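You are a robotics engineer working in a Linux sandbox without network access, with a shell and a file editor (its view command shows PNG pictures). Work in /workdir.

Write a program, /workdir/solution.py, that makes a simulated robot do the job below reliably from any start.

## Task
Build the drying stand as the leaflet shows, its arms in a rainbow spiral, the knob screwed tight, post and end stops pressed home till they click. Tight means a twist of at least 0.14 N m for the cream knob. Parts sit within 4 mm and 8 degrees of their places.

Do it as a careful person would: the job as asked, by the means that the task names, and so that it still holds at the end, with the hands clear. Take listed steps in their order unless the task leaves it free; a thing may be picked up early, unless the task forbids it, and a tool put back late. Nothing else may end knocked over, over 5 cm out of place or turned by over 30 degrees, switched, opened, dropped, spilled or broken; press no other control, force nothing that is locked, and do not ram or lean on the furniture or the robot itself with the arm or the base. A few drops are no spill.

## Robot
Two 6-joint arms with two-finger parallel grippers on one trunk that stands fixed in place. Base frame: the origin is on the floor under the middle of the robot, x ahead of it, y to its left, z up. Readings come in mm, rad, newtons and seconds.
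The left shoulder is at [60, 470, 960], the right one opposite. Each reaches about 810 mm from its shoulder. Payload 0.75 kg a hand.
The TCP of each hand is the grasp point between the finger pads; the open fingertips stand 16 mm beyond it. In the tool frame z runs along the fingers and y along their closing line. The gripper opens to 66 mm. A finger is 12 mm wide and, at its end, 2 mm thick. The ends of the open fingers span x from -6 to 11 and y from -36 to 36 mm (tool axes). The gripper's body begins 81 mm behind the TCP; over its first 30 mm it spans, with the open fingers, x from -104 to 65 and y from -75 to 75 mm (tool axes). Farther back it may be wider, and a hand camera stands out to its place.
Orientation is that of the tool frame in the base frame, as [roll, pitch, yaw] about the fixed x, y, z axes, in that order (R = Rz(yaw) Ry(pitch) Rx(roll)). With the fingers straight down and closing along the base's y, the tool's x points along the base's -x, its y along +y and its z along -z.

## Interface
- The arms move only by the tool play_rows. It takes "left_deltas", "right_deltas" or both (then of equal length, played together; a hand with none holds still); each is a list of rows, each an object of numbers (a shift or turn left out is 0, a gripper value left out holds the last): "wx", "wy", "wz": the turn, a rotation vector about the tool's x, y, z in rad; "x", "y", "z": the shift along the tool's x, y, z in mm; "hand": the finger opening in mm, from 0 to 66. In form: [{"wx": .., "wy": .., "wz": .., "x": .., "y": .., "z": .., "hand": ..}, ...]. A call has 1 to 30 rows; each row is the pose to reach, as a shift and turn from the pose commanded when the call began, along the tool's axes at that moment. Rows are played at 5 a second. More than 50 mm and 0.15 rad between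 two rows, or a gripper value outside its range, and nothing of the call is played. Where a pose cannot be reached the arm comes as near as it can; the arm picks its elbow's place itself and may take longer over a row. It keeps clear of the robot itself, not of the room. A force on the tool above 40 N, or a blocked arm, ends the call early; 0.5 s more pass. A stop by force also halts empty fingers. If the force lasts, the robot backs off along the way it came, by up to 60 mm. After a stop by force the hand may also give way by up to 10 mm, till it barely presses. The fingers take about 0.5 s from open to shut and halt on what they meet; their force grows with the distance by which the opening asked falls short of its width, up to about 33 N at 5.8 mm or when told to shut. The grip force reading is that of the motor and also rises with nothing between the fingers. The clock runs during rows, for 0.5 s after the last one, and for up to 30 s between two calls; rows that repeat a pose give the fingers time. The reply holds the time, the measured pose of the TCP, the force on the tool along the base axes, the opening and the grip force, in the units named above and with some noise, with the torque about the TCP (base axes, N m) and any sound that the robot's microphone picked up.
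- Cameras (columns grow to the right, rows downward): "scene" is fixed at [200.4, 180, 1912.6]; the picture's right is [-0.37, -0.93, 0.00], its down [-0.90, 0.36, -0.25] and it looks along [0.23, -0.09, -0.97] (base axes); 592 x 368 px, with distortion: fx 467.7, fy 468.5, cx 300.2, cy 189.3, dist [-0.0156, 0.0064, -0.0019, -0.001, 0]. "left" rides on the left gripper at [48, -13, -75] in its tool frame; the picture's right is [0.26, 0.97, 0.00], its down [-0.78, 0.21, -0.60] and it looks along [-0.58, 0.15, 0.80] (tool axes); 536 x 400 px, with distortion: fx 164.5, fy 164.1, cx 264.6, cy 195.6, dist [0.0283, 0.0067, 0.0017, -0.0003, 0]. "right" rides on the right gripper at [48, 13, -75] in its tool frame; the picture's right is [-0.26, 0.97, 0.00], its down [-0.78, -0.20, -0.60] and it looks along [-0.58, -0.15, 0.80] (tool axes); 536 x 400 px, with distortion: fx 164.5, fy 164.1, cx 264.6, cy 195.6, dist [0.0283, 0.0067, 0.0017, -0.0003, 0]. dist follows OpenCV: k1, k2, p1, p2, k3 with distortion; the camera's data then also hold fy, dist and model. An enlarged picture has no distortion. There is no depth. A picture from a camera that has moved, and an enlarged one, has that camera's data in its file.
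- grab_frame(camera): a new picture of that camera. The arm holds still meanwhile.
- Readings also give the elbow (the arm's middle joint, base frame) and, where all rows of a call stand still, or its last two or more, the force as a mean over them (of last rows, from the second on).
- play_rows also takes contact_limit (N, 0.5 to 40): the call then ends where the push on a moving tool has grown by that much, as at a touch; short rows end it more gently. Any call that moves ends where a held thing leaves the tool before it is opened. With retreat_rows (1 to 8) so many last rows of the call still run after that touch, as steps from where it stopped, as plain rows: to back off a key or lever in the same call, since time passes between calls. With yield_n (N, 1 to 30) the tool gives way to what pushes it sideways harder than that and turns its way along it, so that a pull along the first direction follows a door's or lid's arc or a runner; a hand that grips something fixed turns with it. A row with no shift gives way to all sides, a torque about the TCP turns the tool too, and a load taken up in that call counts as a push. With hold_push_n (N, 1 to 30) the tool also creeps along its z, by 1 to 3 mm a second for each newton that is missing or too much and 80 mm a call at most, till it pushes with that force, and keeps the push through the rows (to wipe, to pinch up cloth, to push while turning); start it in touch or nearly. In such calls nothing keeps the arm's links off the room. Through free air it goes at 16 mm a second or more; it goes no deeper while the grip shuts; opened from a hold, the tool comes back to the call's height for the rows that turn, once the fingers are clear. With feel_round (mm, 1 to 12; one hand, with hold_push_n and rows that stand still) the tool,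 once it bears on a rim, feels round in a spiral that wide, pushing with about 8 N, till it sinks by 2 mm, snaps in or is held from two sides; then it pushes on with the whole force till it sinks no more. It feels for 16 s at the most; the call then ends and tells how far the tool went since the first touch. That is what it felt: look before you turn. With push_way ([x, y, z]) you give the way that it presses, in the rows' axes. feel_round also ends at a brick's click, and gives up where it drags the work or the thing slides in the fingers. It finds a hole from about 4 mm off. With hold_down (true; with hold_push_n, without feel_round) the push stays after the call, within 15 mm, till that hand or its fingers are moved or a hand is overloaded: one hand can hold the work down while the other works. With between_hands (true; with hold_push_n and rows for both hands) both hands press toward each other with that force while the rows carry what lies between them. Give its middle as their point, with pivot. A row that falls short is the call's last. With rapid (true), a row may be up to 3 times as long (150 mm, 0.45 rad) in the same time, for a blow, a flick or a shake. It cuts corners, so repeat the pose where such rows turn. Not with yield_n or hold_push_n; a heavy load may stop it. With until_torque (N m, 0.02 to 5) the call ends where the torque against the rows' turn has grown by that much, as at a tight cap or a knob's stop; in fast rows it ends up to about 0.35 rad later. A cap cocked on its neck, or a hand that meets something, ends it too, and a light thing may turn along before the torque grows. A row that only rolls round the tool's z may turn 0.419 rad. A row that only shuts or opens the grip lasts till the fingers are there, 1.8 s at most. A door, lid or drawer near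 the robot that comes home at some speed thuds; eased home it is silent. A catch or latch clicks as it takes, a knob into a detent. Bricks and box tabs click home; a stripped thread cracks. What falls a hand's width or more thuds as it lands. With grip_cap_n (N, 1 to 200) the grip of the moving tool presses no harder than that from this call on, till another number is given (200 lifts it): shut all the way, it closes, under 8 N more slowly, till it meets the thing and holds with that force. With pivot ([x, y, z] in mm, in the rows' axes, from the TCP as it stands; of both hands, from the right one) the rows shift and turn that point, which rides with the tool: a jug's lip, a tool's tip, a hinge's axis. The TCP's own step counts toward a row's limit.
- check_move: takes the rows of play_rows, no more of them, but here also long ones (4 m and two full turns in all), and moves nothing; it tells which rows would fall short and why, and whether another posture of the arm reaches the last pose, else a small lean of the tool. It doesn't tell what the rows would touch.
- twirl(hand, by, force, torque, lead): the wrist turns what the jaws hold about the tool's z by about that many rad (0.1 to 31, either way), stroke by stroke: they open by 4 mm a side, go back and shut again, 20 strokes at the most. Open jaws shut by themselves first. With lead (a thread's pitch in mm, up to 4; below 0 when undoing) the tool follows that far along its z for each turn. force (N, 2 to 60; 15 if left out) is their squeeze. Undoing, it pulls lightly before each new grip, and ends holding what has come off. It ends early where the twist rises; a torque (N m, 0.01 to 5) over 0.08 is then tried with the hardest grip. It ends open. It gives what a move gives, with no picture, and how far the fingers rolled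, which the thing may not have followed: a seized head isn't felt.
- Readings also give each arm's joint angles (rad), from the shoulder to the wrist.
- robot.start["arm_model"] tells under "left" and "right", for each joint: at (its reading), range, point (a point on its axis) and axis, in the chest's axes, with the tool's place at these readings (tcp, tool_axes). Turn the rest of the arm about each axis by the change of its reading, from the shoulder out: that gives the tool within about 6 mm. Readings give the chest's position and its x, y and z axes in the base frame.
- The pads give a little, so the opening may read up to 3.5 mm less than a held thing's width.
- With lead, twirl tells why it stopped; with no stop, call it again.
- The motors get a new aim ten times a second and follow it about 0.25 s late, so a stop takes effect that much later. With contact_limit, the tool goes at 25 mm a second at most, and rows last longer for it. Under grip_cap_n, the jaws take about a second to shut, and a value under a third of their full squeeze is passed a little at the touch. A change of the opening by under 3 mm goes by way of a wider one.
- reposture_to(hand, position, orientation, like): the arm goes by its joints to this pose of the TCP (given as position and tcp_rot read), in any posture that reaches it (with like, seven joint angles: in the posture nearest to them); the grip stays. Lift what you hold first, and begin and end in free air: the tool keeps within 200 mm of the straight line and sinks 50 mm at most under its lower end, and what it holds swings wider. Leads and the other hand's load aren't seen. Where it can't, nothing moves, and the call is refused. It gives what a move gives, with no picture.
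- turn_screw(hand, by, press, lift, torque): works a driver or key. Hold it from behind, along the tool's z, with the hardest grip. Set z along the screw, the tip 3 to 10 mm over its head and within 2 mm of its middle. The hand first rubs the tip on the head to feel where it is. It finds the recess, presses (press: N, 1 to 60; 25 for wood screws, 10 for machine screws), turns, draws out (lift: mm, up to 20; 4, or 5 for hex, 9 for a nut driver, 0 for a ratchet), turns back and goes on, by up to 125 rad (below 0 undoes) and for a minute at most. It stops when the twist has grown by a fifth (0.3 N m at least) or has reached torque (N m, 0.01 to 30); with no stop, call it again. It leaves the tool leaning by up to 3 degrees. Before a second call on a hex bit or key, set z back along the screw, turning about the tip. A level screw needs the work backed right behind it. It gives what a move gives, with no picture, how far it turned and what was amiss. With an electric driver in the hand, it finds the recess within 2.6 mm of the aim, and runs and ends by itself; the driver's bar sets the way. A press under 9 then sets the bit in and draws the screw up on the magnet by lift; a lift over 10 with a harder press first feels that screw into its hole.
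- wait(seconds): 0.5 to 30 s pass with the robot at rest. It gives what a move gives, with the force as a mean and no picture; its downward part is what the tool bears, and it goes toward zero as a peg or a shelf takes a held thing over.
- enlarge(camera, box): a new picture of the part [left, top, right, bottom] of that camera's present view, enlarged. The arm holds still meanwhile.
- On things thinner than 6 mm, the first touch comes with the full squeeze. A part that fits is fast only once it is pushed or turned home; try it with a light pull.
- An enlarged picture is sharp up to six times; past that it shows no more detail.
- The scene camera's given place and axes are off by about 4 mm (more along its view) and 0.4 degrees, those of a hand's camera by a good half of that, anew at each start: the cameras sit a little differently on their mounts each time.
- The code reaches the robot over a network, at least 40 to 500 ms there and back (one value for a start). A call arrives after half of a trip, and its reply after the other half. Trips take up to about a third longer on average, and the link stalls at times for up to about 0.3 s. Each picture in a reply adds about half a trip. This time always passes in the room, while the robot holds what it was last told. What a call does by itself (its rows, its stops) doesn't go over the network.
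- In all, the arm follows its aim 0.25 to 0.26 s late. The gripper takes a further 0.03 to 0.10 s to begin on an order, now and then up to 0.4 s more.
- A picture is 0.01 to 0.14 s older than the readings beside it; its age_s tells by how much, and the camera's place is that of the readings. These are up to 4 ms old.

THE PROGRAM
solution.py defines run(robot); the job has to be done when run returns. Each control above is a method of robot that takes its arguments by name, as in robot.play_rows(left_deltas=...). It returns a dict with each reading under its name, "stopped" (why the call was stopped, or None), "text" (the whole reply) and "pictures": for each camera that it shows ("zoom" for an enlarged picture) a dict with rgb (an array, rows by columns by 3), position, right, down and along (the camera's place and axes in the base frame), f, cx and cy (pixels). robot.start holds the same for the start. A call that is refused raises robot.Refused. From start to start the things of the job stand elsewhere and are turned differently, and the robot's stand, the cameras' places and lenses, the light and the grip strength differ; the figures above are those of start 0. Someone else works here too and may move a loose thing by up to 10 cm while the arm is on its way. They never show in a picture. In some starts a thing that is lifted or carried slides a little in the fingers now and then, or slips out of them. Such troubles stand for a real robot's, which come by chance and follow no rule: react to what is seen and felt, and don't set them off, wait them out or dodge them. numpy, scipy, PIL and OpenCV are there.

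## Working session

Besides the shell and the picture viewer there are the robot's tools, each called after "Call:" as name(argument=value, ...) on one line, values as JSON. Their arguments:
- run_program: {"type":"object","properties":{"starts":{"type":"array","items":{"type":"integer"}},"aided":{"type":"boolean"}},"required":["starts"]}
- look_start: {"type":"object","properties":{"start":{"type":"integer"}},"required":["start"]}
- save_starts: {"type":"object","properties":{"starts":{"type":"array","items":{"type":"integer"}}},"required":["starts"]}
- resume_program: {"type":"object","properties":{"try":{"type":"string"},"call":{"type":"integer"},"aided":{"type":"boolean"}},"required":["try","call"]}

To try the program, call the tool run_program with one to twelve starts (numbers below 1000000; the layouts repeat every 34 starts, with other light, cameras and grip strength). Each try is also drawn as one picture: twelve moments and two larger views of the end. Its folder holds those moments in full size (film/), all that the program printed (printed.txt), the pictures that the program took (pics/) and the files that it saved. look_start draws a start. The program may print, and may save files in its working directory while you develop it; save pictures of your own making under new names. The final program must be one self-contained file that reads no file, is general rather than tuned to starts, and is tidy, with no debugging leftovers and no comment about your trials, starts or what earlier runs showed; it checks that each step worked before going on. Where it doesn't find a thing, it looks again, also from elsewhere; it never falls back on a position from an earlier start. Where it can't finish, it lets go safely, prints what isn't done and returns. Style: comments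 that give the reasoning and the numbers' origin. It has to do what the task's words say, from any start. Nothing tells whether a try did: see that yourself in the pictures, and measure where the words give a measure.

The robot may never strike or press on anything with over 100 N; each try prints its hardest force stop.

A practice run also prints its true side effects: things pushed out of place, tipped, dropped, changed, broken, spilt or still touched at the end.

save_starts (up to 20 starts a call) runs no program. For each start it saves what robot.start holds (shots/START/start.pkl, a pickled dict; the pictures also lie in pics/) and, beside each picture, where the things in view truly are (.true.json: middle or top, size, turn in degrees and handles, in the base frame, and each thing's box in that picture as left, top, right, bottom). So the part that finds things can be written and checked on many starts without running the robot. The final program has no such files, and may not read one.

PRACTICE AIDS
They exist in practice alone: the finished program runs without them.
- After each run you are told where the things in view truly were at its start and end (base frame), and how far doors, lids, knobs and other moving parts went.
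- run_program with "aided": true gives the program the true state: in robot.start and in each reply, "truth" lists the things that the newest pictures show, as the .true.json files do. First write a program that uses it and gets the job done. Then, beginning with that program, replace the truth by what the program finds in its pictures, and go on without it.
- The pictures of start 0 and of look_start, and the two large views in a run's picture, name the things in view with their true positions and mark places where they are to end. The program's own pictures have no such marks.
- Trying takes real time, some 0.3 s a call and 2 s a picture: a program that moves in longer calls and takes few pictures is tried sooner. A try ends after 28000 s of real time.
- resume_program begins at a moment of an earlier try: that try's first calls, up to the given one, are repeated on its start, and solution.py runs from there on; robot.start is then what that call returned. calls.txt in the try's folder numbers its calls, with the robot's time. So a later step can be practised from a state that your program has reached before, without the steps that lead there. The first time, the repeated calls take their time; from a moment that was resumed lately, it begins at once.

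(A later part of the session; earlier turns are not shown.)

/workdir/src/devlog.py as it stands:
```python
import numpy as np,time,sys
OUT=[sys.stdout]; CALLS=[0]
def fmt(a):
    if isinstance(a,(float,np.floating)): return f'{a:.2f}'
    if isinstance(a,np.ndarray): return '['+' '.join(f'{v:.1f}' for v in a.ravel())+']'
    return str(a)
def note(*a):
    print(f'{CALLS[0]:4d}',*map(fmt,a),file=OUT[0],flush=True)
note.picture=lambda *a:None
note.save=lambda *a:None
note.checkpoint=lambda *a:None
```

View /tmp/a.png

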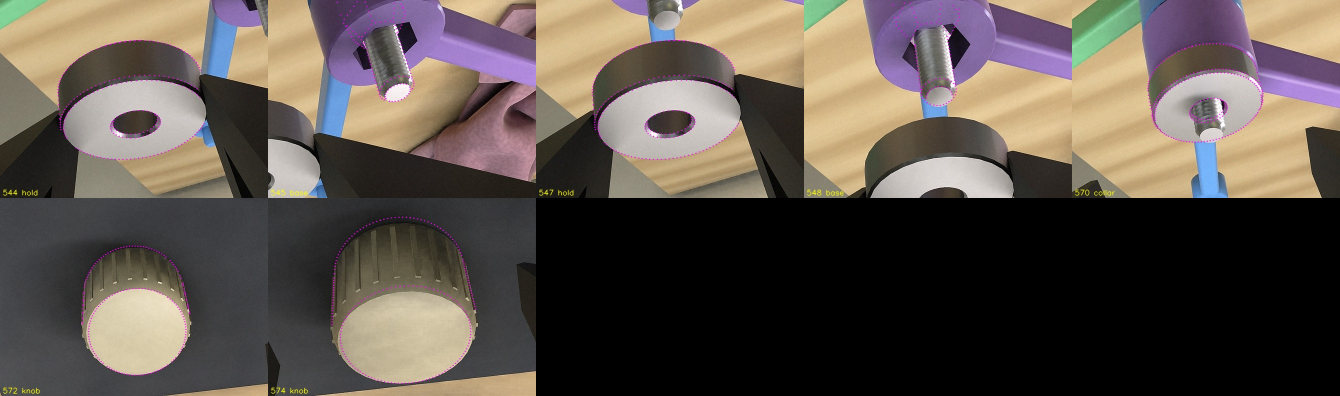

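```bash
cd /workdir; ls; wc -l src/*.py dev/*.py; cat solution.py; cat dev/script.py
```

```text
dev
mont.py
pics
runs
shots
solution.py
src
start0
    78 src/a_geometry.py
   174 src/b_arm.py
   196 src/c_shapes.py
   162 src/d_views.py
    11 src/devlog.py
   158 src/e_finding.py
   185 src/f_world.py
   213 src/g_planning.py
   218 src/h_hand.py
   387 src/i_job.py
     4 dev/ed.py
    52 dev/harness.py
    63 dev/kin.py
     8 dev/ov.py
    21 dev/script.py
    41 dev/shapes0.py
     9 dev/t1.py
    23 dev/t10.py
    16 dev/t11.py
    14 dev/t12.py
    16 dev/t13.py
     7 dev/t14.py
     9 dev/t15.py
    11 dev/t16.py
    12 dev/t17.py
    11 dev/t18.py
    32 dev/t19.py
    16 dev/t2.py
    22 dev/t20.py
    35 dev/t21.py
    16 dev/t22.py
    13 dev/t23.py
     8 dev/t3.py
    60 dev/t4.py
    17 dev/t5.py
    72 dev/t6.py
    16 dev/t7.py
    10 dev/t8.py
    30 dev/t9.py
    33 dev/tools.py
   258 dev/vis.py
  2737 total
import sys
sys.path[:0]=['/workdir/src','/workdir/dev']
from harness import run
from harness import *
def script(job):
    P=job.parts; R=job.right
    if P['collar'].state!='fitted':
        P['foot'].pose=shift(*P['foot'].pose[:2,3],730)@turn(2,heading(P['foot'].pose))
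        h=np.round((heading(P['post'].pose)-heading(P['foot'].pose))/(60*DEG))*60*DEG
        k=np.round((heading(P['red'].pose)-heading(P['foot'].pose))/(60*DEG))*60*DEG
        for n in list(PLACES)[1:10]: P[n].pose=P['foot'].pose@turn(2,k)@PLACES[n]
        job.mount(P['collar'])
    part=P['knob']
    job.fetch(part); note.checkpoint(job,'knob held')
    seat,entry=job.aim(part); job.temp=seat,entry
    R.glide(seat@shift(z=entry+3.5)@inv(R.grip),5)
    R.settle(seat@shift(z=entry+2)@inv(R.grip),R.grip[:3,3],.6)
    note.checkpoint(job,'knob aimed')
    for k in range(5):
        m=job.miss(seat@shift(z=entry)); note('down',m,R.overreach(TIP),R.force)
        if R.overreach(TIP)[2]<-4: break
        R.nudge(-np.r_[m[:2],2.5],R.grip[:3,3])
    note.picture(R.picture(ball(R.tool()[:3,3],40)),[],'')
    note.checkpoint(job,'knob on')
```

```bash
cd /workdir/src; cat a_geometry.py b_arm.py c_shapes.py
```

```text
import functools
import itertools

import cv2
import numpy as np
from scipy.optimize import linear_sum_assignment
from scipy.spatial import ConvexHull
from scipy.spatial.distance import cdist
from scipy.spatial.transform import Rotation

DEG = np.pi / 180
UP = np.array([0.0, 0.0, 1.0])

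from devlog import note  # dev


class Trouble(Exception):
    """A step did not work out; the caller looks again and tries anew."""


# ------------------------------------------------------------------ poses
# A pose is a 4 x 4 matrix (mm). These helpers also take stacks of poses.

def turn(axis, angle):
    """The pose that turns about x (0), y (1) or z (2)."""
    angle = np.asarray(angle, float)
    pose = np.tile(np.eye(4), angle.shape + (1, 1))
    i, j = (axis + 1) % 3, (axis + 2) % 3
    pose[..., i, i] = pose[..., j, j] = np.cos(angle)
    pose[..., j, i] = np.sin(angle)
    pose[..., i, j] = -np.sin(angle)
    return pose


def shift(x=0.0, y=0.0, z=0.0):
    pose = np.tile(np.eye(4), np.broadcast(x, y, z).shape + (1, 1))
    pose[..., 0, 3], pose[..., 1, 3], pose[..., 2, 3] = x, y, z
    return pose


def inv(pose):
    back = np.swapaxes(pose, -1, -2).copy()
    back[..., 3, :3] = 0
    back[..., :3, 3] = -(back[..., :3, :3] @ pose[..., :3, 3:])[..., 0]
    return back


def carry(pose, points):
    """Points given in the pose's own frame, in the outer frame."""
    return np.atleast_2d(points) @ np.swapaxes(pose[..., :3, :3], -1, -2) + pose[..., None, :3, 3]


def twist(six):
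    """The pose for a shift and a rotation vector."""
    pose = shift(*six[:3])
    pose[:3, :3] = cv2.Rodrigues(np.array(six[3:], float))[0]
    return pose


def untwist(pose):
    return np.concatenate([pose[..., :3, 3], Rotation.from_matrix(pose[..., :3, :3]).as_rotvec()], -1)


def heading(pose):
    return np.arctan2(pose[1, 0], pose[0, 0])


def lean(pose):
    return np.arccos(np.clip(pose[2, 2], -1, 1))


def wrap(angle, period=2 * np.pi):
    return (angle + period / 2) % period - period / 2


def pointing(bearing, tilt, roll=0.0):
    """Fingers down, then swung by tilt towards the bearing. With no roll, the camera is behind them."""
    return turn(2, bearing) @ turn(1, np.pi - np.asarray(tilt)) @ turn(2, roll)
from a_geometry import *

# -------------------------------------------------------------------- arms
# Link lengths and joint ranges are those of robot.start["arm_model"]. The left arm counts
# three of its joints the other way round; here both are counted like the right one.
SHOULDER = {"left": np.array([60.0, 470.0, 960.0]), "right": np.array([60.0, -470.0, 960.0])}
SENSE = {"left": np.array([-1, 1, 1, -1, 1, -1]), "right": np.ones(6)}
UPPER_ARM, FOREARM, HAND_LENGTH = np.array([60.0, 300.0]), 300.0, 199.8
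# Kept some degrees inside the ranges. The wrist stays bent: straight, it has no sideways motion.
LOWEST = np.array([-100, -70, 22, -165, 16, -165]) * DEG
HIGHEST = np.array([100, 66, 165, 165, 120, 165]) * DEG
# A joint rests behind its aim by its friction, and below it by its sag for each 300 mm of
# lever that the hand's weight has on it (rad; the aim less the reading, moving either way).
FRICTION = np.array([4.0, 9.5, 7.0, 2.0, 2.0, 4.5]) / 1000
SAG = np.array([0.0, 11.5, 9.0, 0.0, 0.0, 0.0]) / 1000
# The motors' torque for each radian of lag (N mm), from the force readings beside that lag.
STIFFNESS = np.array([70, 200, 230, 88, 122, 21]) * 1000.0
# Spread of what the readings miss: joint zeros, the base's place and tilt, the camera's
# mount, and the links' bending under the hand's weight.
ERROR_SPREAD = np.r_[[0.03] * 6, [2.0] * 3, [0.012] * 2, [2.5] * 3, [0.004] * 3, [0.006] * 4]


def links(q):
    """The frames of the six joints and of the TCP, seen from the shoulder."""
    q = np.moveaxis(q, -1, 0)
    frames = [turn(2, q[0])]
    for step in (turn(1, q[1]), shift(UPPER_ARM[0], 0, UPPER_ARM[1]) @ turn(1, q[2] - np.pi / 2),
                 shift(FOREARM) @ turn(0, q[3]), turn(1, q[4]), turn(0, q[5]),
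                 shift(HAND_LENGTH) @ turn(1, np.pi / 2)):
        frames.append(frames[-1] @ step)
    return frames


def jacobian(q, point):
    """How a point of the tool moves (rows 0 to 2) and the tool turns (3 to 5) with each joint."""
    frames = links(q)
    place = carry(frames[6], point)[..., 0, :]
    axes = np.stack([f[..., :3, i] for f, i in zip(frames, (2, 1, 1, 0, 1, 0))], -1)
    arms = np.stack([place - f[..., :3, 3] for f in frames[:6]], -1)
    return np.concatenate([np.cross(axes, arms, axis=-2), axes], -2)


def levers(q):
    """The lever of the hand's weight on each joint, in units of 300 mm."""
    return jacobian(q, [-12.0, 0.0, -130.0])[..., 2, :] / 300


def joints_for(pose, branch=1):
    """Joint angles for poses seen from the shoulder; NaN where they are out of reach."""
    wrist = pose[..., :3, 3] - HAND_LENGTH * pose[..., :3, 2]
    far, upper = np.linalg.norm(wrist, axis=-1), np.linalg.norm(UPPER_ARM)
    crank = np.arctan2(*UPPER_ARM)
    with np.errstate(invalid="ignore"):
        at_shoulder = np.arccos((upper ** 2 + far ** 2 - FOREARM ** 2) / (2 * upper * far))
        at_elbow = np.arccos((upper ** 2 + FOREARM ** 2 - far ** 2) / (2 * upper * FOREARM))
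    q0 = np.arctan2(wrist[..., 1], wrist[..., 0])
    q1 = np.arctan2(np.hypot(wrist[..., 0], wrist[..., 1]), wrist[..., 2]) - at_shoulder - crank
    q2 = np.pi - at_elbow + crank
    m = inv(turn(2, q0) @ turn(1, q1 + q2 - np.pi / 2)) @ pose @ turn(1, -np.pi / 2)
    return np.stack([q0, q1, q2, np.arctan2(branch * m[..., 1, 0], -branch * m[..., 2, 0]),
                     branch * np.arccos(np.clip(m[..., 0, 0], -1, 1)),
                     np.arctan2(branch * m[..., 0, 1], branch * m[..., 0, 2])], -1)


def between(a, b, pace=1.0):
    """Joint angles from a to b, in rows within the 50 mm and 0.15 rad that a row may have."""
    poses = links(np.linspace(a, b, 11))[6]
    steps = untwist(inv(poses[:-1]) @ poses[1:])
    rows = 10 * (np.linalg.norm(steps.reshape(-1, 2, 3), axis=2) / [47, 0.14]).max()
    count = max(int(np.ceil(rows / pace)), 1)
    return a + np.arange(1, count + 1)[:, None] / count * (b - a)


class Arm:
    """One arm: its readings, what they miss (errors), and moves that allow for its soft joints."""

    def __init__(self, robot, side):
        self.robot, self.side = robot, side
        self.errors = np.zeros(len(ERROR_SPREAD))
        self.bias, self.clicks = np.zeros(6), 0
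        self.read(robot.start)
        self.aim = self.q.copy()
        self.mount = inv(self.as_read) @ camera_pose(robot.start["pictures"][side])

    def read(self, reply):
        side = self.side
        self.as_read = shift(*reply[side + "_position"])
        self.as_read[:3, :3] = Rotation.from_euler("xyz", reply[side + "_tcp_rot"]).as_matrix()
        # The pose is given more finely than the joint angles are.
        rough = np.delete(reply[side + "_joint angles"], 2) * SENSE[side]
        fine = joints_for(shift(*-SHOULDER[side]) @ self.as_read, 1 if rough[4] > 0 else -1)
        self.q = fine if np.all(np.abs(fine - rough) < 0.02) else rough
        self.opening = reply[side + "_opening"]
        self.force = np.array(reply.get(side + "_mean force", reply[side + "_force"]))
        self.moment = np.array(reply[side + "_moment"])
        self.said = reply.get("text", "")
        self.clicks += any(sound in line for line in self.said.splitlines() if line.startswith("heard")
                           for sound in ("snap", "click"))

    def base(self, errors):
        return shift(*SHOULDER[self.side]) @ twist(np.r_[errors[6:11], 0])

    def tool(self, q=None, errors=None):
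        """Where the tool truly is at these readings."""
        q = self.q if q is None else q
        errors = self.errors if errors is None else errors
        return self.base(errors) @ links(q + errors[:6] + np.r_[0, errors[17:], 0] * levers(q))[6]

    def lens(self, errors=None):
        """The camera in the tool's frame."""
        return twist((self.errors if errors is None else errors)[11:17]) @ self.mount

    def solve(self, pose):
        """The readings at which the tool truly has this pose; NaN where it can't."""
        q = joints_for(inv(self.base(self.errors)) @ pose) - self.errors[:6]
        q = q - np.r_[0, self.errors[17:], 0] * levers(q)
        return np.where(((q >= LOWEST) & (q <= HIGHEST)).all(-1, keepdims=True), q, np.nan)

    def rest(self, q):
        """The aim about which the joints rest at q."""
        return q + SAG * levers(q) + self.bias

    def lag(self, q, force, point):
        """How far the aim must lead for this point of the tool to press with this force."""
        return np.asarray(force, float) @ jacobian(q, point)[..., :3, :] / STIFFNESS

    def rows(self, aims, opening=None):
        steps = inv(links(self.aim)[6]) @ links(np.atleast_2d(aims))[6]
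        rows = [dict(zip(("x", "y", "z", "wx", "wy", "wz"), step)) for step in untwist(steps).tolist()]
        if opening is not None:
            rows[0]["hand"] = float(opening)
        return rows

    def play(self, aims, opening=None, **options):
        """Give the motors these aims, one a row. Returns why the rows were stopped, or None."""
        aims = np.concatenate([between(a, b) for a, b in itertools.pairwise([self.aim, *np.atleast_2d(aims)])])
        for first in range(0, len(aims), 30):
            part = aims[first:first + 30]
            reply = self.robot.play_rows(**{self.side + "_deltas": self.rows(part, opening)}, **options)
            if self.played(reply, part[-1]):
                return reply["stopped"] or "the arm fell short"
        return None

    def follow(self, path, opening=None, **options):
        """Bring the readings along this path: each joint's aim leads it by its friction."""
        lead, aims = np.zeros(6), []
        for a, b in itertools.pairwise([self.q, *path]):
            lead = np.clip(lead + (b - a) / 0.002, -1, 1)
            aims.append(self.rest(b) + lead * FRICTION)
        return self.play(aims + aims[-1:], opening, **options)

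    def played(self, reply, aim):
        """Take in a reply. After a stop the robot has dropped the aim for the measured pose."""
        self.read(reply)
        cut = bool(reply["stopped"]) or np.abs(self.q - aim)[:3].max() > 0.3
        self.aim = (self.q if cut else aim).copy()
        return cut

    def reposture(self, q):
        """A move to a pose given outright, after which the aim is known again."""
        pose = shift(*SHOULDER[self.side]) @ links(q)[6]
        reply = self.robot.reposture_to(
            hand=self.side, position=pose[:3, 3].tolist(),
            orientation=Rotation.from_matrix(pose[:3, :3]).as_euler("xyz").tolist(),
            like=np.insert(q * SENSE[self.side], 2, 0).tolist())
        self.bias[:] = 0
        self.played(reply, q)


def camera_pose(picture):
    pose = shift(*picture["position"])
    u, _, v = np.linalg.svd(np.c_[picture["right"], picture["down"], picture["along"]])
    pose[:3, :3] = u @ v
    return pose
from b_arm import *

# ------------------------------------------------------------------ shapes


class Shape:
    """What a thing looks like: its sharp edges, its round sides, and solids that hide what is behind."""

    def __init__(self):
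        self.edges = np.zeros((0, 13))  # point, tangent, the normals of both faces, hollow or not
        self.sides, self.solids, self.blocks = [], [], []

    def block(self, radius, top, a=(0, 0), b=None):
        """Room that the thing takes up: an upright cylinder, drawn out from a to b."""
        self.blocks.append((np.array(a, float), np.array(a if b is None else b, float), radius, top))
        return self

    def distance(self, points):
        """How far points in the shape's own frame are from its blocks; below zero inside."""
        gaps = []
        for a, b, radius, top in self.blocks:
            along = np.clip((points[..., :2] - a) @ (b - a) / ((b - a) @ (b - a) + 1e-9), 0, 1)
            aside = np.linalg.norm(points[..., :2] - a - along[..., None] * (b - a), axis=-1) - radius
            above = np.abs(points[..., 2] - top / 2) - top / 2
            gaps.append(np.where((aside > 0) & (above > 0), np.hypot(aside, above), np.maximum(aside, above)))
        return np.min(gaps, axis=0)

    def add_edge(self, points, tangent, normal_a, normal_b, hollow=False):
        columns = [np.broadcast_to(v, points.shape) for v in (points, tangent, normal_a, normal_b)]
        self.edges = np.r_[self.edges, np.c_[(*columns, np.full(len(points), float(hollow)))]]

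    def line(self, a, b, normal_a=UP, normal_b=UP, step=1.2):
        a, b = np.array(a, float), np.array(b, float)
        length = np.linalg.norm(b - a)
        count = int(np.clip(length / step, 2, 40))  # few on long edges, so that the ends count too
        self.add_edge(a + np.outer((np.arange(count) + 0.5) / count, b - a), (b - a) / length,
                      normal_a, normal_b)
        return self

    def solid(self, corners, inset=0.15):
        """A convex solid, a little inside the true one so that it doesn't hide its own edges."""
        planes = np.unique(ConvexHull(corners).equations.round(4), axis=0)
        self.solids.append((planes[:, :3], planes[:, 3] + inset, np.array(corners, float)))
        return self

    def turned(self, profile, x=0.0, hexagon=False, smooth=(), solid=True):
        """A round body or a hexagon with a flat facing x. The profile (radius, height) runs
        outwards, up and inwards; its ends only give normals, and smooth names corners with no edge."""
        profile = np.array(profile, float)
        runs = np.diff(profile, axis=0)
        normals = np.c_[runs[:, 1], -runs[:, 0]] / np.linalg.norm(runs, axis=1)[:, None]
        middle = np.array([x, 0.0, 0.0])

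        def swept(pair, angle):
            return np.stack(np.broadcast_arrays(pair[0] * np.cos(angle), pair[0] * np.sin(angle), pair[1]), -1)

        flats = np.arange(6) * 60 * DEG
        corners = profile / [np.cos(30 * DEG), 1]
        for i in set(range(1, len(profile) - 1)) - set(smooth):
            if hexagon:
                for a in flats:
                    self.line(swept(corners[i], a - 30 * DEG), swept(corners[i], a + 30 * DEG),
                              swept(normals[i - 1], a), swept(normals[i], a))
            else:
                a = np.linspace(0, 2 * np.pi, int(np.clip(7 * profile[i, 0], 24, 160)), endpoint=False)
                hollow = runs[i - 1, 0] * runs[i, 1] < runs[i - 1, 1] * runs[i, 0]
                self.add_edge(middle + swept(profile[i], a), swept((1, 0), a + np.pi / 2),
                              swept(normals[i - 1], a), swept(normals[i], a), hollow)
        for i in np.nonzero(runs[:, 1] > 1.3)[0]:
            if hexagon:
                for a in flats:
                    self.line(swept(corners[i], a + 30 * DEG), swept(corners[i + 1], a + 30 * DEG),
                              swept(normals[i], a), swept(normals[i], a + 60 * DEG))
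                rings = [swept(p, flats + 30 * DEG) for p in corners[i:i + 2]]
            else:
                self.sides.append((middle, profile[i], profile[i + 1]))
                rings = [middle + swept(p, np.arange(16) * np.pi / 8) for p in profile[i:i + 2]]
            if solid:
                self.solid(np.concatenate(rings))
        return self

    def outline(self, eye):
        """Points and tangents of the edges that face the eye, all in the shape's own frame."""
        sight = eye - self.edges[:, :3]
        sight /= np.linalg.norm(sight, axis=1)[:, None]
        facing = np.stack([(sight * self.edges[:, k:k + 3]).sum(1) for k in (6, 9)])
        seen = np.where(self.edges[:, 12] > 0, facing.min(0) > 0.05, facing.max(0) > 0.02)
        rows = [self.edges[seen, :6]]
        for middle, low, high in self.sides:
            e = eye - middle
            slope = (high[0] - low[0]) / (high[1] - low[1])
            ratio = (low[0] + slope * (e[2] - low[1])) / max(np.hypot(e[0], e[1]), 1e-6)
            if abs(ratio) < 0.98:
                count = max(int(high[1] - low[1]), 1)
                for a in np.arctan2(e[1], e[0]) + np.array([-1, 1]) * np.arccos(ratio):
                    start, end = (middle + [r * np.cos(a), r * np.sin(a), z] for r, z in (low, high))
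                    rows.append(np.c_[start + np.outer((np.arange(count) + 0.5) / count, end - start),
                                      np.tile((end - start) / np.linalg.norm(end - start), (count, 1))])
        rows = np.concatenate(rows)
        rows = rows[~self.hides(rows[:, :3], eye)]
        return rows[:, :3], rows[:, 3:]

    def hides(self, points, eye):
        hidden = np.zeros(len(points), bool)
        for normals, offsets, _ in self.solids:
            height = points @ normals.T + offsets
            rise = normals @ eye + offsets - height
            with np.errstate(divide="ignore", invalid="ignore"):
                crossing = -height / rise
            enters = np.where(rise < 0, crossing, 0).max(1, initial=0)
            hidden |= enters < np.where(rise >= 0, crossing, 1).min(1, initial=1)
        return hidden

    def middle(self):
        return (self.edges[:, :3].min(0) + self.edges[:, :3].max(0)) / 2

    def radius(self):
        return np.linalg.norm(self.edges[:, :3] - self.middle, axis=1).max()


def box(low, high):
    return np.array(list(itertools.product(*zip(low, high))), float)


# A finger from its tip up, 1 mm larger than it is: the tool's z, its x from and to, its thickness.
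FINGER = np.array([(17.5, -7.5, 8.5, 3.2), (-30, -22, 16.5, 22.5), (-38, -25, 18, 24), (-41, -26, 24.5, 25),
                   (-49, -28, 28, 25.5), (-57, -24, 25, 25.5), (-76, -19, 22, 25.5)])


def finger_points(sections, opening):
    """Points round these sections of a finger. Its pad slopes by 4 degrees: shut, only the tips touch."""
    return np.array([(x, opening / 2 + y, z) for z, back, front, thick in sections
                     for x in (back, 0, front) for y in (0.06 * (16 - z) - 0.3, thick)])


def fingers_shape(opening):
    shape = Shape()
    for corners in (finger_points(FINGER[:3], opening), finger_points(FINGER[2:], opening)):
        shape.solid(corners, 0).solid(corners * [1, -1, 1], 0)
    return shape


# The kit, measured in enlarged pictures (mm). Each origin is the middle of the underside.
ARM_LENGTH, HUB_HEIGHT, PAD_HEIGHT, PEG_TOP = 114.5, 18.0, 12.6, 21.5
BOSS_HEIGHT, POST_LENGTH, STUD_START = 40.0, 214.0, 195.5
MAT_SIZE, MAT_TOP, TABLE_TOP = np.array([360.0, 850.0]), 736.0, 730.0
STUD = [(4, 194), (4, STUD_START), (4, 212.8), (2.9, POST_LENGTH), (0, POST_LENGTH)]
PEG = [(0, 0), (8.7, 0), (8.7, PAD_HEIGHT), (3.15, PAD_HEIGHT), (3.15, 19.5), (2, PEG_TOP), (0, PEG_TOP)]


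def arm_shape():
    shape = Shape().turned([(0, 0), (15, 0), (15, 17.3), (14.4, 17.9), (0, 17.9)])
    shape.turned([(9, 17.9), (7.26, 17.9), (7.26, 0)], hexagon=True)
    shape.turned(PEG, x=ARM_LENGTH, smooth=[4])
    for side in (-1, 1):
        shape.line((16, side * 4.1, 12.1), (104, side * 4.1, 12.1), (0, side, 0), UP, step=2)
        shape.line((16, side * 4.1, 0), (104, side * 4.1, 0), (0, side, 0), -UP, step=2)
    shape.block(15, HUB_HEIGHT).block(4.1, 12.1, b=(ARM_LENGTH, 0)).block(8.7, PEG_TOP, (ARM_LENGTH, 0))
    return shape.solid(box((10, -4.1, -0.1), (107, 4.1, 12.1)))


def plate_shape(size, height):
    shape = Shape()
    corners = np.array([(-1, -1, 1), (1, -1, 1), (1, 1, 1), (-1, 1, 1)]) * np.r_[np.divide(size, 2), height]
    for a, b in zip(corners, np.roll(corners, 1, axis=0)):
        shape.line(a, b, step=2)
    return shape


SHAPES = {
    "foot": Shape().turned([(0, 1.8), (70, 1.8), (70, 11.1), (19, 14), (17.06, 39), (16.06, 40), (0, 40)], smooth=[3])
    .turned([(9, 40), (7.27, 40), (7.27, 35)], hexagon=True).block(70, 13).block(18.5, BOSS_HEIGHT),
    "post": Shape().turned([(0, 0), (5.7, 0), (7, 2), (7, 189), (4.2, STUD_START), (0, STUD_START)], hexagon=True)
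    .turned(STUD, smooth=[1]).block(8, 192).block(4, POST_LENGTH),
    "stud": Shape().turned(STUD, smooth=[1]),
    "peg": Shape().turned(PEG, x=ARM_LENGTH, smooth=[4]),
    "dish": Shape().turned([(0, 1.9), (56, 1.9), (57, 18), (53.85, 18), (51.85, 3), (8.6, 3), (8.6, 0)],
                           smooth=[4], solid=False).block(57, 18)
    .solid([(54 * np.cos(a), 54 * np.sin(a), z) for a in np.arange(16) * np.pi / 8 for z in (0, 2.9)]),
    "sleeve": Shape().turned([(8.6, 5), (8.6, 0), (12.4, 0), (13, 0.6), (13, 59.4), (12.4, 60), (8.6, 60), (8.6, 55)])
    .block(13, 60),
    "arm": arm_shape(),
    "collar": Shape().turned([(4.5, 3), (4.5, 0.6), (5.1, 0), (14.4, 0), (15, 0.6), (15, 8.4), (14.4, 9), (5.1, 9),
                              (4.5, 8.4), (4.5, 5)]).block(15, 9),
    "knob": Shape().turned([(0, 0), (17, 0), (17, 21), (15, 24), (0, 24)], smooth=[2]).block(17, 24),
    "stop": Shape().turned([(0, 1.2), (9.5, 1.2), (9.5, 16), (8.07, 19.5), (0, 19.5)], smooth=[2]).block(9.5, 19.5),
    "socket": Shape().turned([(17.06, 39), (16.06, 40), (7.27, 40)]).turned([(9, 40), (7.27, 40), (7.27, 35)], hexagon=True),
    "cradle": plate_shape((214, 44), 3).block(24, 3, (-90, 0), (90, 0))
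    .block(6.5, 25, (-62, -16), (-62, 16)).block(6.5, 25, (62, -16), (62, 16)),
    "mat": plate_shape(MAT_SIZE, 0),
    # The leaflet stands 25 mm or more behind the mat, and low things lie on both sides of it.
    "behind": Shape().block(100, 330, (310, -130), (310, 190)).block(100, 50, (300, -420), (300, 480))
    .block(100, 60, (-50, 575), (150, 575)),
}
```

```bash
cd /workdir/src; cat d_views.py e_finding.py
```

```text
from c_shapes import *

# ---------------------------------------------------- pictures and edge fits


class View:
    """A picture of a hand's camera, with the readings at which it was taken."""

    def __init__(self, picture, arm):
        self.arm, self.rgb, self.blurs = arm, picture["rgb"], {}
        self.size = np.array(self.rgb.shape[1::-1])
        self.focal = np.array([picture["f"], picture.get("fy", picture["f"])])
        self.centre = np.array([picture["cx"], picture["cy"]])
        self.distortion = picture.get("dist")
        self.q = joints_for(shift(*-SHOULDER[arm.side]) @ camera_pose(picture) @ inv(arm.mount))
        self.fingers = fingers_shape(arm.opening)
        self.screens = [(self.fingers, np.eye(4))]  # what rides on the tool and hides things

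    def pose(self):
        return self.arm.tool(self.q) @ self.arm.lens()

    def pixels(self, points):
        """Where points given in the camera's frame lie in the picture."""
        x, y = np.moveaxis(points[..., :2] / np.maximum(points[..., 2:], 1e-3), -1, 0)
        if self.distortion is not None:
            k1, k2, p1, p2 = self.distortion[:4]
            x, y = np.clip(x, -3, 3), np.clip(y, -3, 3)
            r2 = x * x + y * y
            gain = 1 + k1 * r2 + k2 * r2 * r2
            x, y = (x * gain + 2 * p1 * x * y + p2 * (r2 + 2 * x * x),
                    y * gain + 2 * p2 * x * y + p1 * (r2 + 2 * y * y))
        return np.stack([x, y], -1) * self.focal + self.centre

    def within(self, pixels, border=3):
        return ((pixels > border) & (pixels < self.size - 1 - border)).all(-1)

    def blurred(self, sigma):
        if sigma not in self.blurs:
            self.blurs[sigma] = cv2.GaussianBlur(self.rgb, (0, 0), sigma)
        return self.blurs[sigma]

    def open_area(self):
        """255 where neither a finger nor the picture's border is."""
        area = np.full(self.rgb.shape[:2], 255, np.uint8)
        for _, _, corners in self.fingers.solids:
            points = np.concatenate([corners[:, None] * (1 - t) + corners[None] * t for t in (0, 0.25, 0.5)])
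            points = carry(inv(self.arm.lens()), points.reshape(-1, 3))
            pixels = np.clip(self.pixels(points[points[:, 2] > 5]), -2e4, 2e4)
            cv2.fillConvexPoly(area, cv2.convexHull(pixels.astype(np.int32)), 0)
        grow = 2 * int(self.focal[0] / 50) + 1
        return cv2.erode(area, np.ones((grow, grow), np.uint8), borderValue=0)

    def sighted(self, shape, pose, others=(), gap=3):
        """The shape's edge points that can be seen, about gap pixels apart; poses are the camera's."""
        points, tangents = shape.outline(inv(pose)[:3, 3])
        near = carry(pose, points)
        pixels = self.pixels(near)
        keep = np.nonzero((near[:, 2] > 15) & self.within(pixels))[0]
        keep = keep[np.unique((pixels[keep] / gap).astype(int) @ [1, 10000], return_index=True)[1]]
        for other, place in [*((s, inv(self.arm.lens()) @ p) for s, p in self.screens), *others]:
            if len(keep):
                back = inv(place)
                keep = keep[~other.hides(carry(back, near[keep]), back[:3, 3])]
        return points[keep], tangents[keep]

    def edges_across(self, pixels, normals, reach):
        """For each point the four clearest edges along its normal: their offsets and clearness (0 to 1)."""
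        offsets, clearness = np.zeros((2, len(pixels), 4))
        levels = np.clip(np.ceil(np.log2(reach / 4)), 0, 4).astype(int)
        for level in np.unique(levels):
            k = levels == level
            step, sigma = ((0.5, 0.7), (0.7, 0.8), (1.0, 1.2), (2.0, 2.0), (3.0, 3.0))[level]
            count = int(4 * 2 ** level / step) + 2
            along = np.arange(-count, count + 1) * step
            lines = []
            for aside in np.array([-1, 0, 1]) * (1.5 * sigma + 0.5):
                xy = (pixels[k] + aside * normals[k, ::-1] * [1, -1])[:, None] + along[:, None] * normals[k, None]
                lines.append(cv2.remap(self.blurred(sigma), xy.astype(np.float32), None,
                                       cv2.INTER_LINEAR if level else cv2.INTER_CUBIC,
                                       borderMode=cv2.BORDER_REPLICATE).astype(np.float32))
            profile = sum(lines) / 3
            slope = np.linalg.norm(profile[:, 2:] - profile[:, :-2], axis=2) * (sigma + 0.6) / (2 * step)
            # An edge that runs another way also changes the picture along the expected one.
            askew = np.linalg.norm(lines[0] - lines[2], axis=2)[:, 2:-2] * (sigma + 0.6) / (3 * sigma + 1)
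            before, here, after = slope[:, :-2], slope[:, 1:-1], slope[:, 2:]
            peak = (here >= before) & (here > after) & (np.abs(along[2:-2]) <= reach[k, None] + step)
            clear = peak * here ** 2 / (here ** 2 + 5 ** 2 + 4 * askew ** 2)  # grain gives slopes up to 5
            place = along[2:-2] + step * np.clip(
                0.5 * (before - after) / np.minimum(before - 2 * here + after, -1e-6), -0.5, 0.5)
            best = np.argsort(-clear, axis=1)[:, :4]
            offsets[k], clearness[k] = np.take_along_axis(place, best, 1), np.take_along_axis(clear, best, 1)
        return offsets, clearness


def in_the_way(shapes, poses, i):
    """The shapes whose bounding balls may hide shape i from the camera."""
    middles = np.array([carry(p, s.middle)[0] for s, p in zip(shapes, poses)])
    far = np.linalg.norm(middles, axis=1)
    radii = np.array([s.radius for s in shapes])
    cones = np.arcsin(np.minimum(radii / far, 1))
    apart = np.arccos(np.clip(middles @ middles[i] / far / far[i], -1, 1))
    close = (apart < cones + cones[i]) & (far - radii < far[i] + radii[i])
    return [(shapes[k], poses[k]) for k in np.nonzero(close)[0] if k != i and shapes[k].solids]


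def fit(views, shapes, model, spread, search=None, rounds=6, wanted=None, start=0.0):
    """Find the numbers x for which the shapes' edges lie on those in the pictures.

    model(x) gives each shape's pose in each camera; spread is how far x may be from zero, and
    search how far the first round looks. Shapes past the first `wanted` only hide others.
    Returns x and, for each view and shape, how many points lie on an edge and how many there are."""
    wanted = wanted or len(shapes)
    x, prior = np.zeros(len(spread)) + start, np.diag(1.0 / np.square(spread))
    search = np.asarray(spread if search is None else search)
    for done in range(rounds):
        poses = model(x)
        if done in (0, rounds // 2):
            slopes = np.array([(model(x + e) - poses) / e.sum() for e in np.diag(spread) * 1e-3])
            sighted = [(v, i, *view.sighted(shapes[i], poses[v, i], in_the_way(shapes, poses[v], i)))
                       for v, view in enumerate(views) for i in range(wanted) if may_show(view, shapes[i], poses[v, i])]
            sighted = [s for s in sighted if len(s[2]) >= 4]
        if not sighted:
            return x, *np.zeros((2, len(views), wanted))
        found = []
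        for v, i, points, tangents in sighted:
            near = carry(poses[v, i], points)
            pixels = views[v].pixels(near)
            moves = (views[v].pixels(near + 0.01 * np.eye(3)[:, None]) - pixels) / 0.01
            normals = np.einsum("kpu,pk->pu", moves, tangents @ poses[v, i, :3, :3].T)[:, ::-1] * [-1, 1]
            normals /= np.linalg.norm(normals, axis=1)[:, None] + 1e-9
            across = np.einsum("kpu,pu->pk", moves, normals)
            rows = (across[:, :, None] * np.c_[points, np.ones(len(points))][:, None]).reshape(-1, 12)
            rows = rows @ slopes[:, v, i, :3].reshape(-1, 12).T
            # The band in which edges count narrows from round to round, down to 0.7 pixels.
            band = 0.7 + np.linalg.norm(rows * search, axis=1) * 0.5 ** done * (done < rounds - 1)
            found.append((rows, band, np.full(len(rows), v * wanted + i),
                          *views[v].edges_across(pixels, normals, np.minimum(2.5 * band + 1, 60))))
        rows, band, owner, offsets, clearness = (np.concatenate(a) for a in zip(*found))
        step = np.zeros(len(x))
        for narrowing in (1, 0.9, 0.8, 0.7, 0.6, 0.6):
            width = np.maximum(band * narrowing, 0.7)
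            votes = clearness * np.exp(-0.5 * ((offsets - (rows @ step)[:, None]) / width[:, None]) ** 2)
            total = votes.sum(1)
            weight = total / (total + 0.15) / (0.6 ** 2 + (width - 0.7) ** 2)
            information = prior + rows.T @ (rows * weight[:, None])
            step = np.linalg.solve(information,
                                   rows.T @ (weight * (votes * offsets).sum(1) / (total + 1e-9)) - prior @ x)
        x = x + step
    hits = (clearness * np.exp(-0.5 * (offsets - (rows @ step)[:, None]) ** 2)).max(1)
    fit.cov = np.linalg.inv(information)  # dev
    return x, *(np.bincount(owner, w, len(views) * wanted).reshape(-1, wanted) for w in (hits, None))


def may_show(view, shape, pose):
    """Is the shape's bounding ball in the picture, and near enough for 2.5 mm a pixel?"""
    middle = carry(pose, shape.middle)[0]
    if np.linalg.norm(middle) < 1.5 * shape.radius:
        return True
    margin = 2 * shape.radius * view.focal[0] / max(middle[2], 1)
    return (-shape.radius < middle[2] < 2.5 * view.focal[0] + shape.radius
            and view.within(view.pixels(middle), -margin))
from d_views import *

# ------------------------------------------------------- finding the parts
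# The leaflet's order of the arms, bottom first, with their hues in degrees.
HUES = {"red": 0, "orange": 27, "yellow": 50, "green": 135, "blue": 210, "purple": 270}
CELL = 1.5  # mm a pixel in top views
WHOLE_TABLE = np.array([[150.0, -850.0], [850.0, 700.0]])


class TopView:
    """Pictures laid onto the table, rows along x and columns along y."""

    def __init__(self, region, floor=lambda x, y: MAT_TOP + 0 * x):
        self.corner = np.array(region[0], float)
        self.size = (np.ceil((np.array(region[1]) - self.corner) / CELL / 4) * 4).astype(int)
        # Projected at every fourth cell, and filled in between.
        self.x, self.y = np.meshgrid(*[c + CELL * (np.arange(0, n, 4) + 1.5) for c, n in zip(self.corner, self.size)],
                                     indexing="ij")
        self.floor = floor(self.x, self.y)

    def lay(self, view, height):
        """The part of the map that the view shows, its colours at that height, and their worth."""
        camera = view.pose()
        near = carry(inv(camera), np.stack([self.x, self.y, self.floor + height], -1))
        pixels = view.pixels(near)
        steep = (camera[2, 3] - self.floor - height) / np.linalg.norm(near, axis=-1)
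        coarse = near[..., 2] / view.focal[0] / np.maximum(steep, 0.05)  # mm a pixel
        worth = view.within(pixels, 0) * (near[..., 2] > 20) * (steep > 0.4) * steep ** 2 / (1 + (coarse / 1.5) ** 4)
        rows, columns = np.nonzero(worth > 0.01)
        if len(rows) < 20:
            return None
        part = np.s_[rows.min():rows.max() + 1, columns.min():columns.max() + 1]
        pixels, worth = (cv2.resize(a[part].astype(np.float32), None, fx=4, fy=4) for a in (pixels, worth))
        sigma = float(np.clip(np.round(0.8 * CELL / np.median(coarse[rows, columns])) / 2, 0.5, 4))
        colours = cv2.remap(view.blurred(sigma), pixels, None, cv2.INTER_LINEAR)
        worth *= cv2.erode(cv2.remap(view.open_area, pixels, None, cv2.INTER_NEAREST), np.ones((3, 3))) > 0
        return tuple(slice(4 * s.start, 4 * s.stop) for s in part), colours, worth

    def colours(self, views, height=0.0):
        total = np.zeros((*self.size, 4), np.float32)
        for part, colours, worth in filter(None, (self.lay(v, height) for v in views)):
            total[part] += np.dstack([colours * worth[..., None], worth])
        return (total[..., :3] / (total[..., 3:] + 1e-6)).astype(np.uint8)

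    def edges(self, views, height):
        """Edges that all pictures show at this height, as vectors of twice their direction."""
        total = np.zeros((*self.size, 3), np.float32)
        for part, colours, worth in filter(None, (self.lay(v, height) for v in views)):
            along_x, along_y = (cv2.Sobel(colours, cv2.CV_32F, *d, scale=1 / 8) for d in ((0, 1), (1, 0)))
            xx, yy, xy = ((a * b) @ np.ones(3, np.float32)
                          for a, b in ((along_x, along_x), (along_y, along_y), (along_x, along_y)))
            gain = worth / (xx + yy + 8 ** 2)
            total[part] += np.dstack([(xx - yy) * gain, 2 * xy * gain, worth])
        return total[..., :2] / (total[..., 2:] + 0.02)

    def matches(self, edges, shape, rest, height, headings):
        """The best places and headings for the shape's outline from above, lying as rest says."""
        points, tangents = shape.outline(inv(rest)[:3, :3] @ [0, 0, 1e4])
        points, tangents = carry(rest, points), tangents @ rest[:3, :3].T
        keep = (np.abs(points[:, 2] - height) < 7.5) & (np.abs(tangents[:, 2]) < 0.5)
        points, directions = points[keep], np.arctan2(tangents[keep, 1], tangents[keep, 0]) + np.pi / 2
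        middle = np.r_[(points.min(0) + points.max(0))[:2] / 2, 0]
        half = int(np.linalg.norm((points - middle)[:, :2], axis=1).max() / CELL) + 2
        best, angles = np.full(self.size, -1.0, np.float32), np.zeros(self.size)
        for angle in headings:
            cells = np.round(carry(turn(2, angle), points - middle)[:, :2] / CELL).astype(int) + half
            cells, first = np.unique(cells, axis=0, return_index=True)
            score = 0
            for k, wave in enumerate((np.cos, np.sin)):
                kernel = np.zeros((2 * half + 1,) * 2, np.float32)
                kernel[tuple(cells.T)] = wave(2 * (directions[first] + angle)) / len(cells)
                score = score + cv2.filter2D(edges[..., k], -1, kernel, borderType=cv2.BORDER_CONSTANT)
            angles[score > best] = angle
            best = np.maximum(best, score)
        found = []
        for _ in range(40):
            cell = np.unravel_index(best.argmax(), best.shape)
            found.append((best[cell], shift(*(self.corner + CELL * np.array(cell))) @ turn(2, angles[cell])
                          @ shift(*-middle) @ rest))
            cv2.circle(best, (int(cell[1]), int(cell[0])), 8, -1, -1)
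        return found


def hue_and_depth(colours):
    hue, saturation, value = cv2.split(cv2.cvtColor(colours, cv2.COLOR_RGB2HSV))
    return hue * 2.0, saturation / 255, value


def align_roughly(arms, views):
    """First estimate of the arms' errors: a spot on the table must lie alike in all pictures."""
    top, sift, height = TopView(WHOLE_TABLE), cv2.SIFT_create(300, contrastThreshold=0.02), 8.0
    spots, looks, source = [], [], []
    for k, view in enumerate(views):
        laid = top.lay(view, height)
        if laid:
            part, colours, worth = laid
            inner = cv2.erode((worth > 0.02).astype(np.uint8), np.ones((7, 7)), borderValue=0)
            keys, descriptors = sift.detectAndCompute(colours.max(2), inner)
            for key, descriptor in zip(keys, [] if descriptors is None else descriptors):
                cell = np.array(key.pt[::-1]) + [part[0].start, part[1].start]
                spots.append([*(top.corner + CELL * cell), MAT_TOP + height, key.size, key.angle])
                looks.append(descriptor / np.linalg.norm(descriptor))
                source.append(k)
    spots, looks, source = np.array(spots), np.array(looks), np.array(source)
    # The readings are off by up to 6 degrees, which is some 40 mm on the table for either picture.
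    likeness = looks @ looks.T * ((cdist(spots[:, :2], spots[:, :2]) < 80) & (source[:, None] < source))
    one, two = np.nonzero(likeness > 0.85)
    alike = ((np.abs(np.log(spots[one, 3] / spots[two, 3])) < 0.3) & (np.abs(wrap(spots[one, 4] - spots[two, 4], 360)) < 20)
             & (cdist(*[[v.q for v in views]] * 2)[source[one], source[two]] > 0.1))
    one, two = one[alike], two[alike]
    if len(one) < 40:
        raise Trouble("the pictures have too little in common")
    model = joint_model(arms, views, [np.eye(4)])
    spread = np.tile(ERROR_SPREAD, len(arms))
    near = carry(model(np.r_[0 * spread, 0, 0, 0])[source, 0], spots[:, None, :3])

    def misses(x):
        cameras = inv(model(np.r_[x * spread, 0, 0, 0])[:, 0])[source]
        eyes, points = cameras[:, :3, 3], carry(cameras, near)[:, 0]
        places = eyes + (points - eyes) * (MAT_TOP + height - eyes[:, 2:]) / (points - eyes)[:, 2:]
        return (places[one] - places[two])[:, :2]

    x = np.zeros(len(spread))
    for tolerance in (40, 30, 20, 14, 10, 7, 5, 4, 3, 3):
        off = misses(x)
        slopes = np.stack([(misses(x + e) - off) / 1e-3 for e in np.eye(len(x)) * 1e-3], -1)
        weights = 1 / (1 + (off ** 2).sum(1) / tolerance ** 2) ** 2 / (3 + tolerance) ** 2
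        x -= np.linalg.solve(np.eye(len(x)) + np.einsum("p,pui,puj->ij", weights, slopes, slopes),
                             x + np.einsum("p,pui,pu->i", weights, slopes, off))
    model(np.r_[x * spread, 0, 0, 0], adopt=True)


def joint_model(arms, views, poses):
    """The model for fitting each arm's errors together with a shift and turn of each flat-lying thing."""
    count = len(arms) * len(ERROR_SPREAD)
    owner = np.array([arms.index(view.arm) for view in views])
    q, poses = np.array([view.q for view in views]), np.array(poses)

    def model(x, adopt=False):
        errors, moves = x[:count].reshape(len(arms), -1), x[count:].reshape(-1, 3).T
        moved = turn(2, moves[2]) @ poses
        moved[:, :3, 3] = poses[:, :3, 3] + np.c_[moves[0], moves[1], 0 * moves[0]]
        cameras = np.zeros((len(views), 4, 4))
        for k, arm in enumerate(arms):
            cameras[owner == k] = arm.tool(q[owner == k], errors[k]) @ arm.lens(errors[k])
            if adopt:
                arm.errors = errors[k]
        return moved if adopt else inv(cameras)[:, None] @ moved
    return model


def align_finely(arms, views, shapes, poses, slack):
    """Fit the arms' errors and the poses of flat-lying things to all edges in all pictures."""
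    model = joint_model(arms, views, poses)
    spread = np.r_[np.tile(ERROR_SPREAD, len(arms)), np.tile([10, 10, 0.1], len(poses))]
    search = slack * np.r_[np.tile(ERROR_SPREAD, len(arms)) / 12, np.tile([1, 1, 0.01], len(poses))]
    start = np.r_[np.ravel([arm.errors for arm in arms]), np.zeros(3 * len(poses))]
    return model(fit(views, shapes, model, spread, search, start=start)[0], adopt=True)
```

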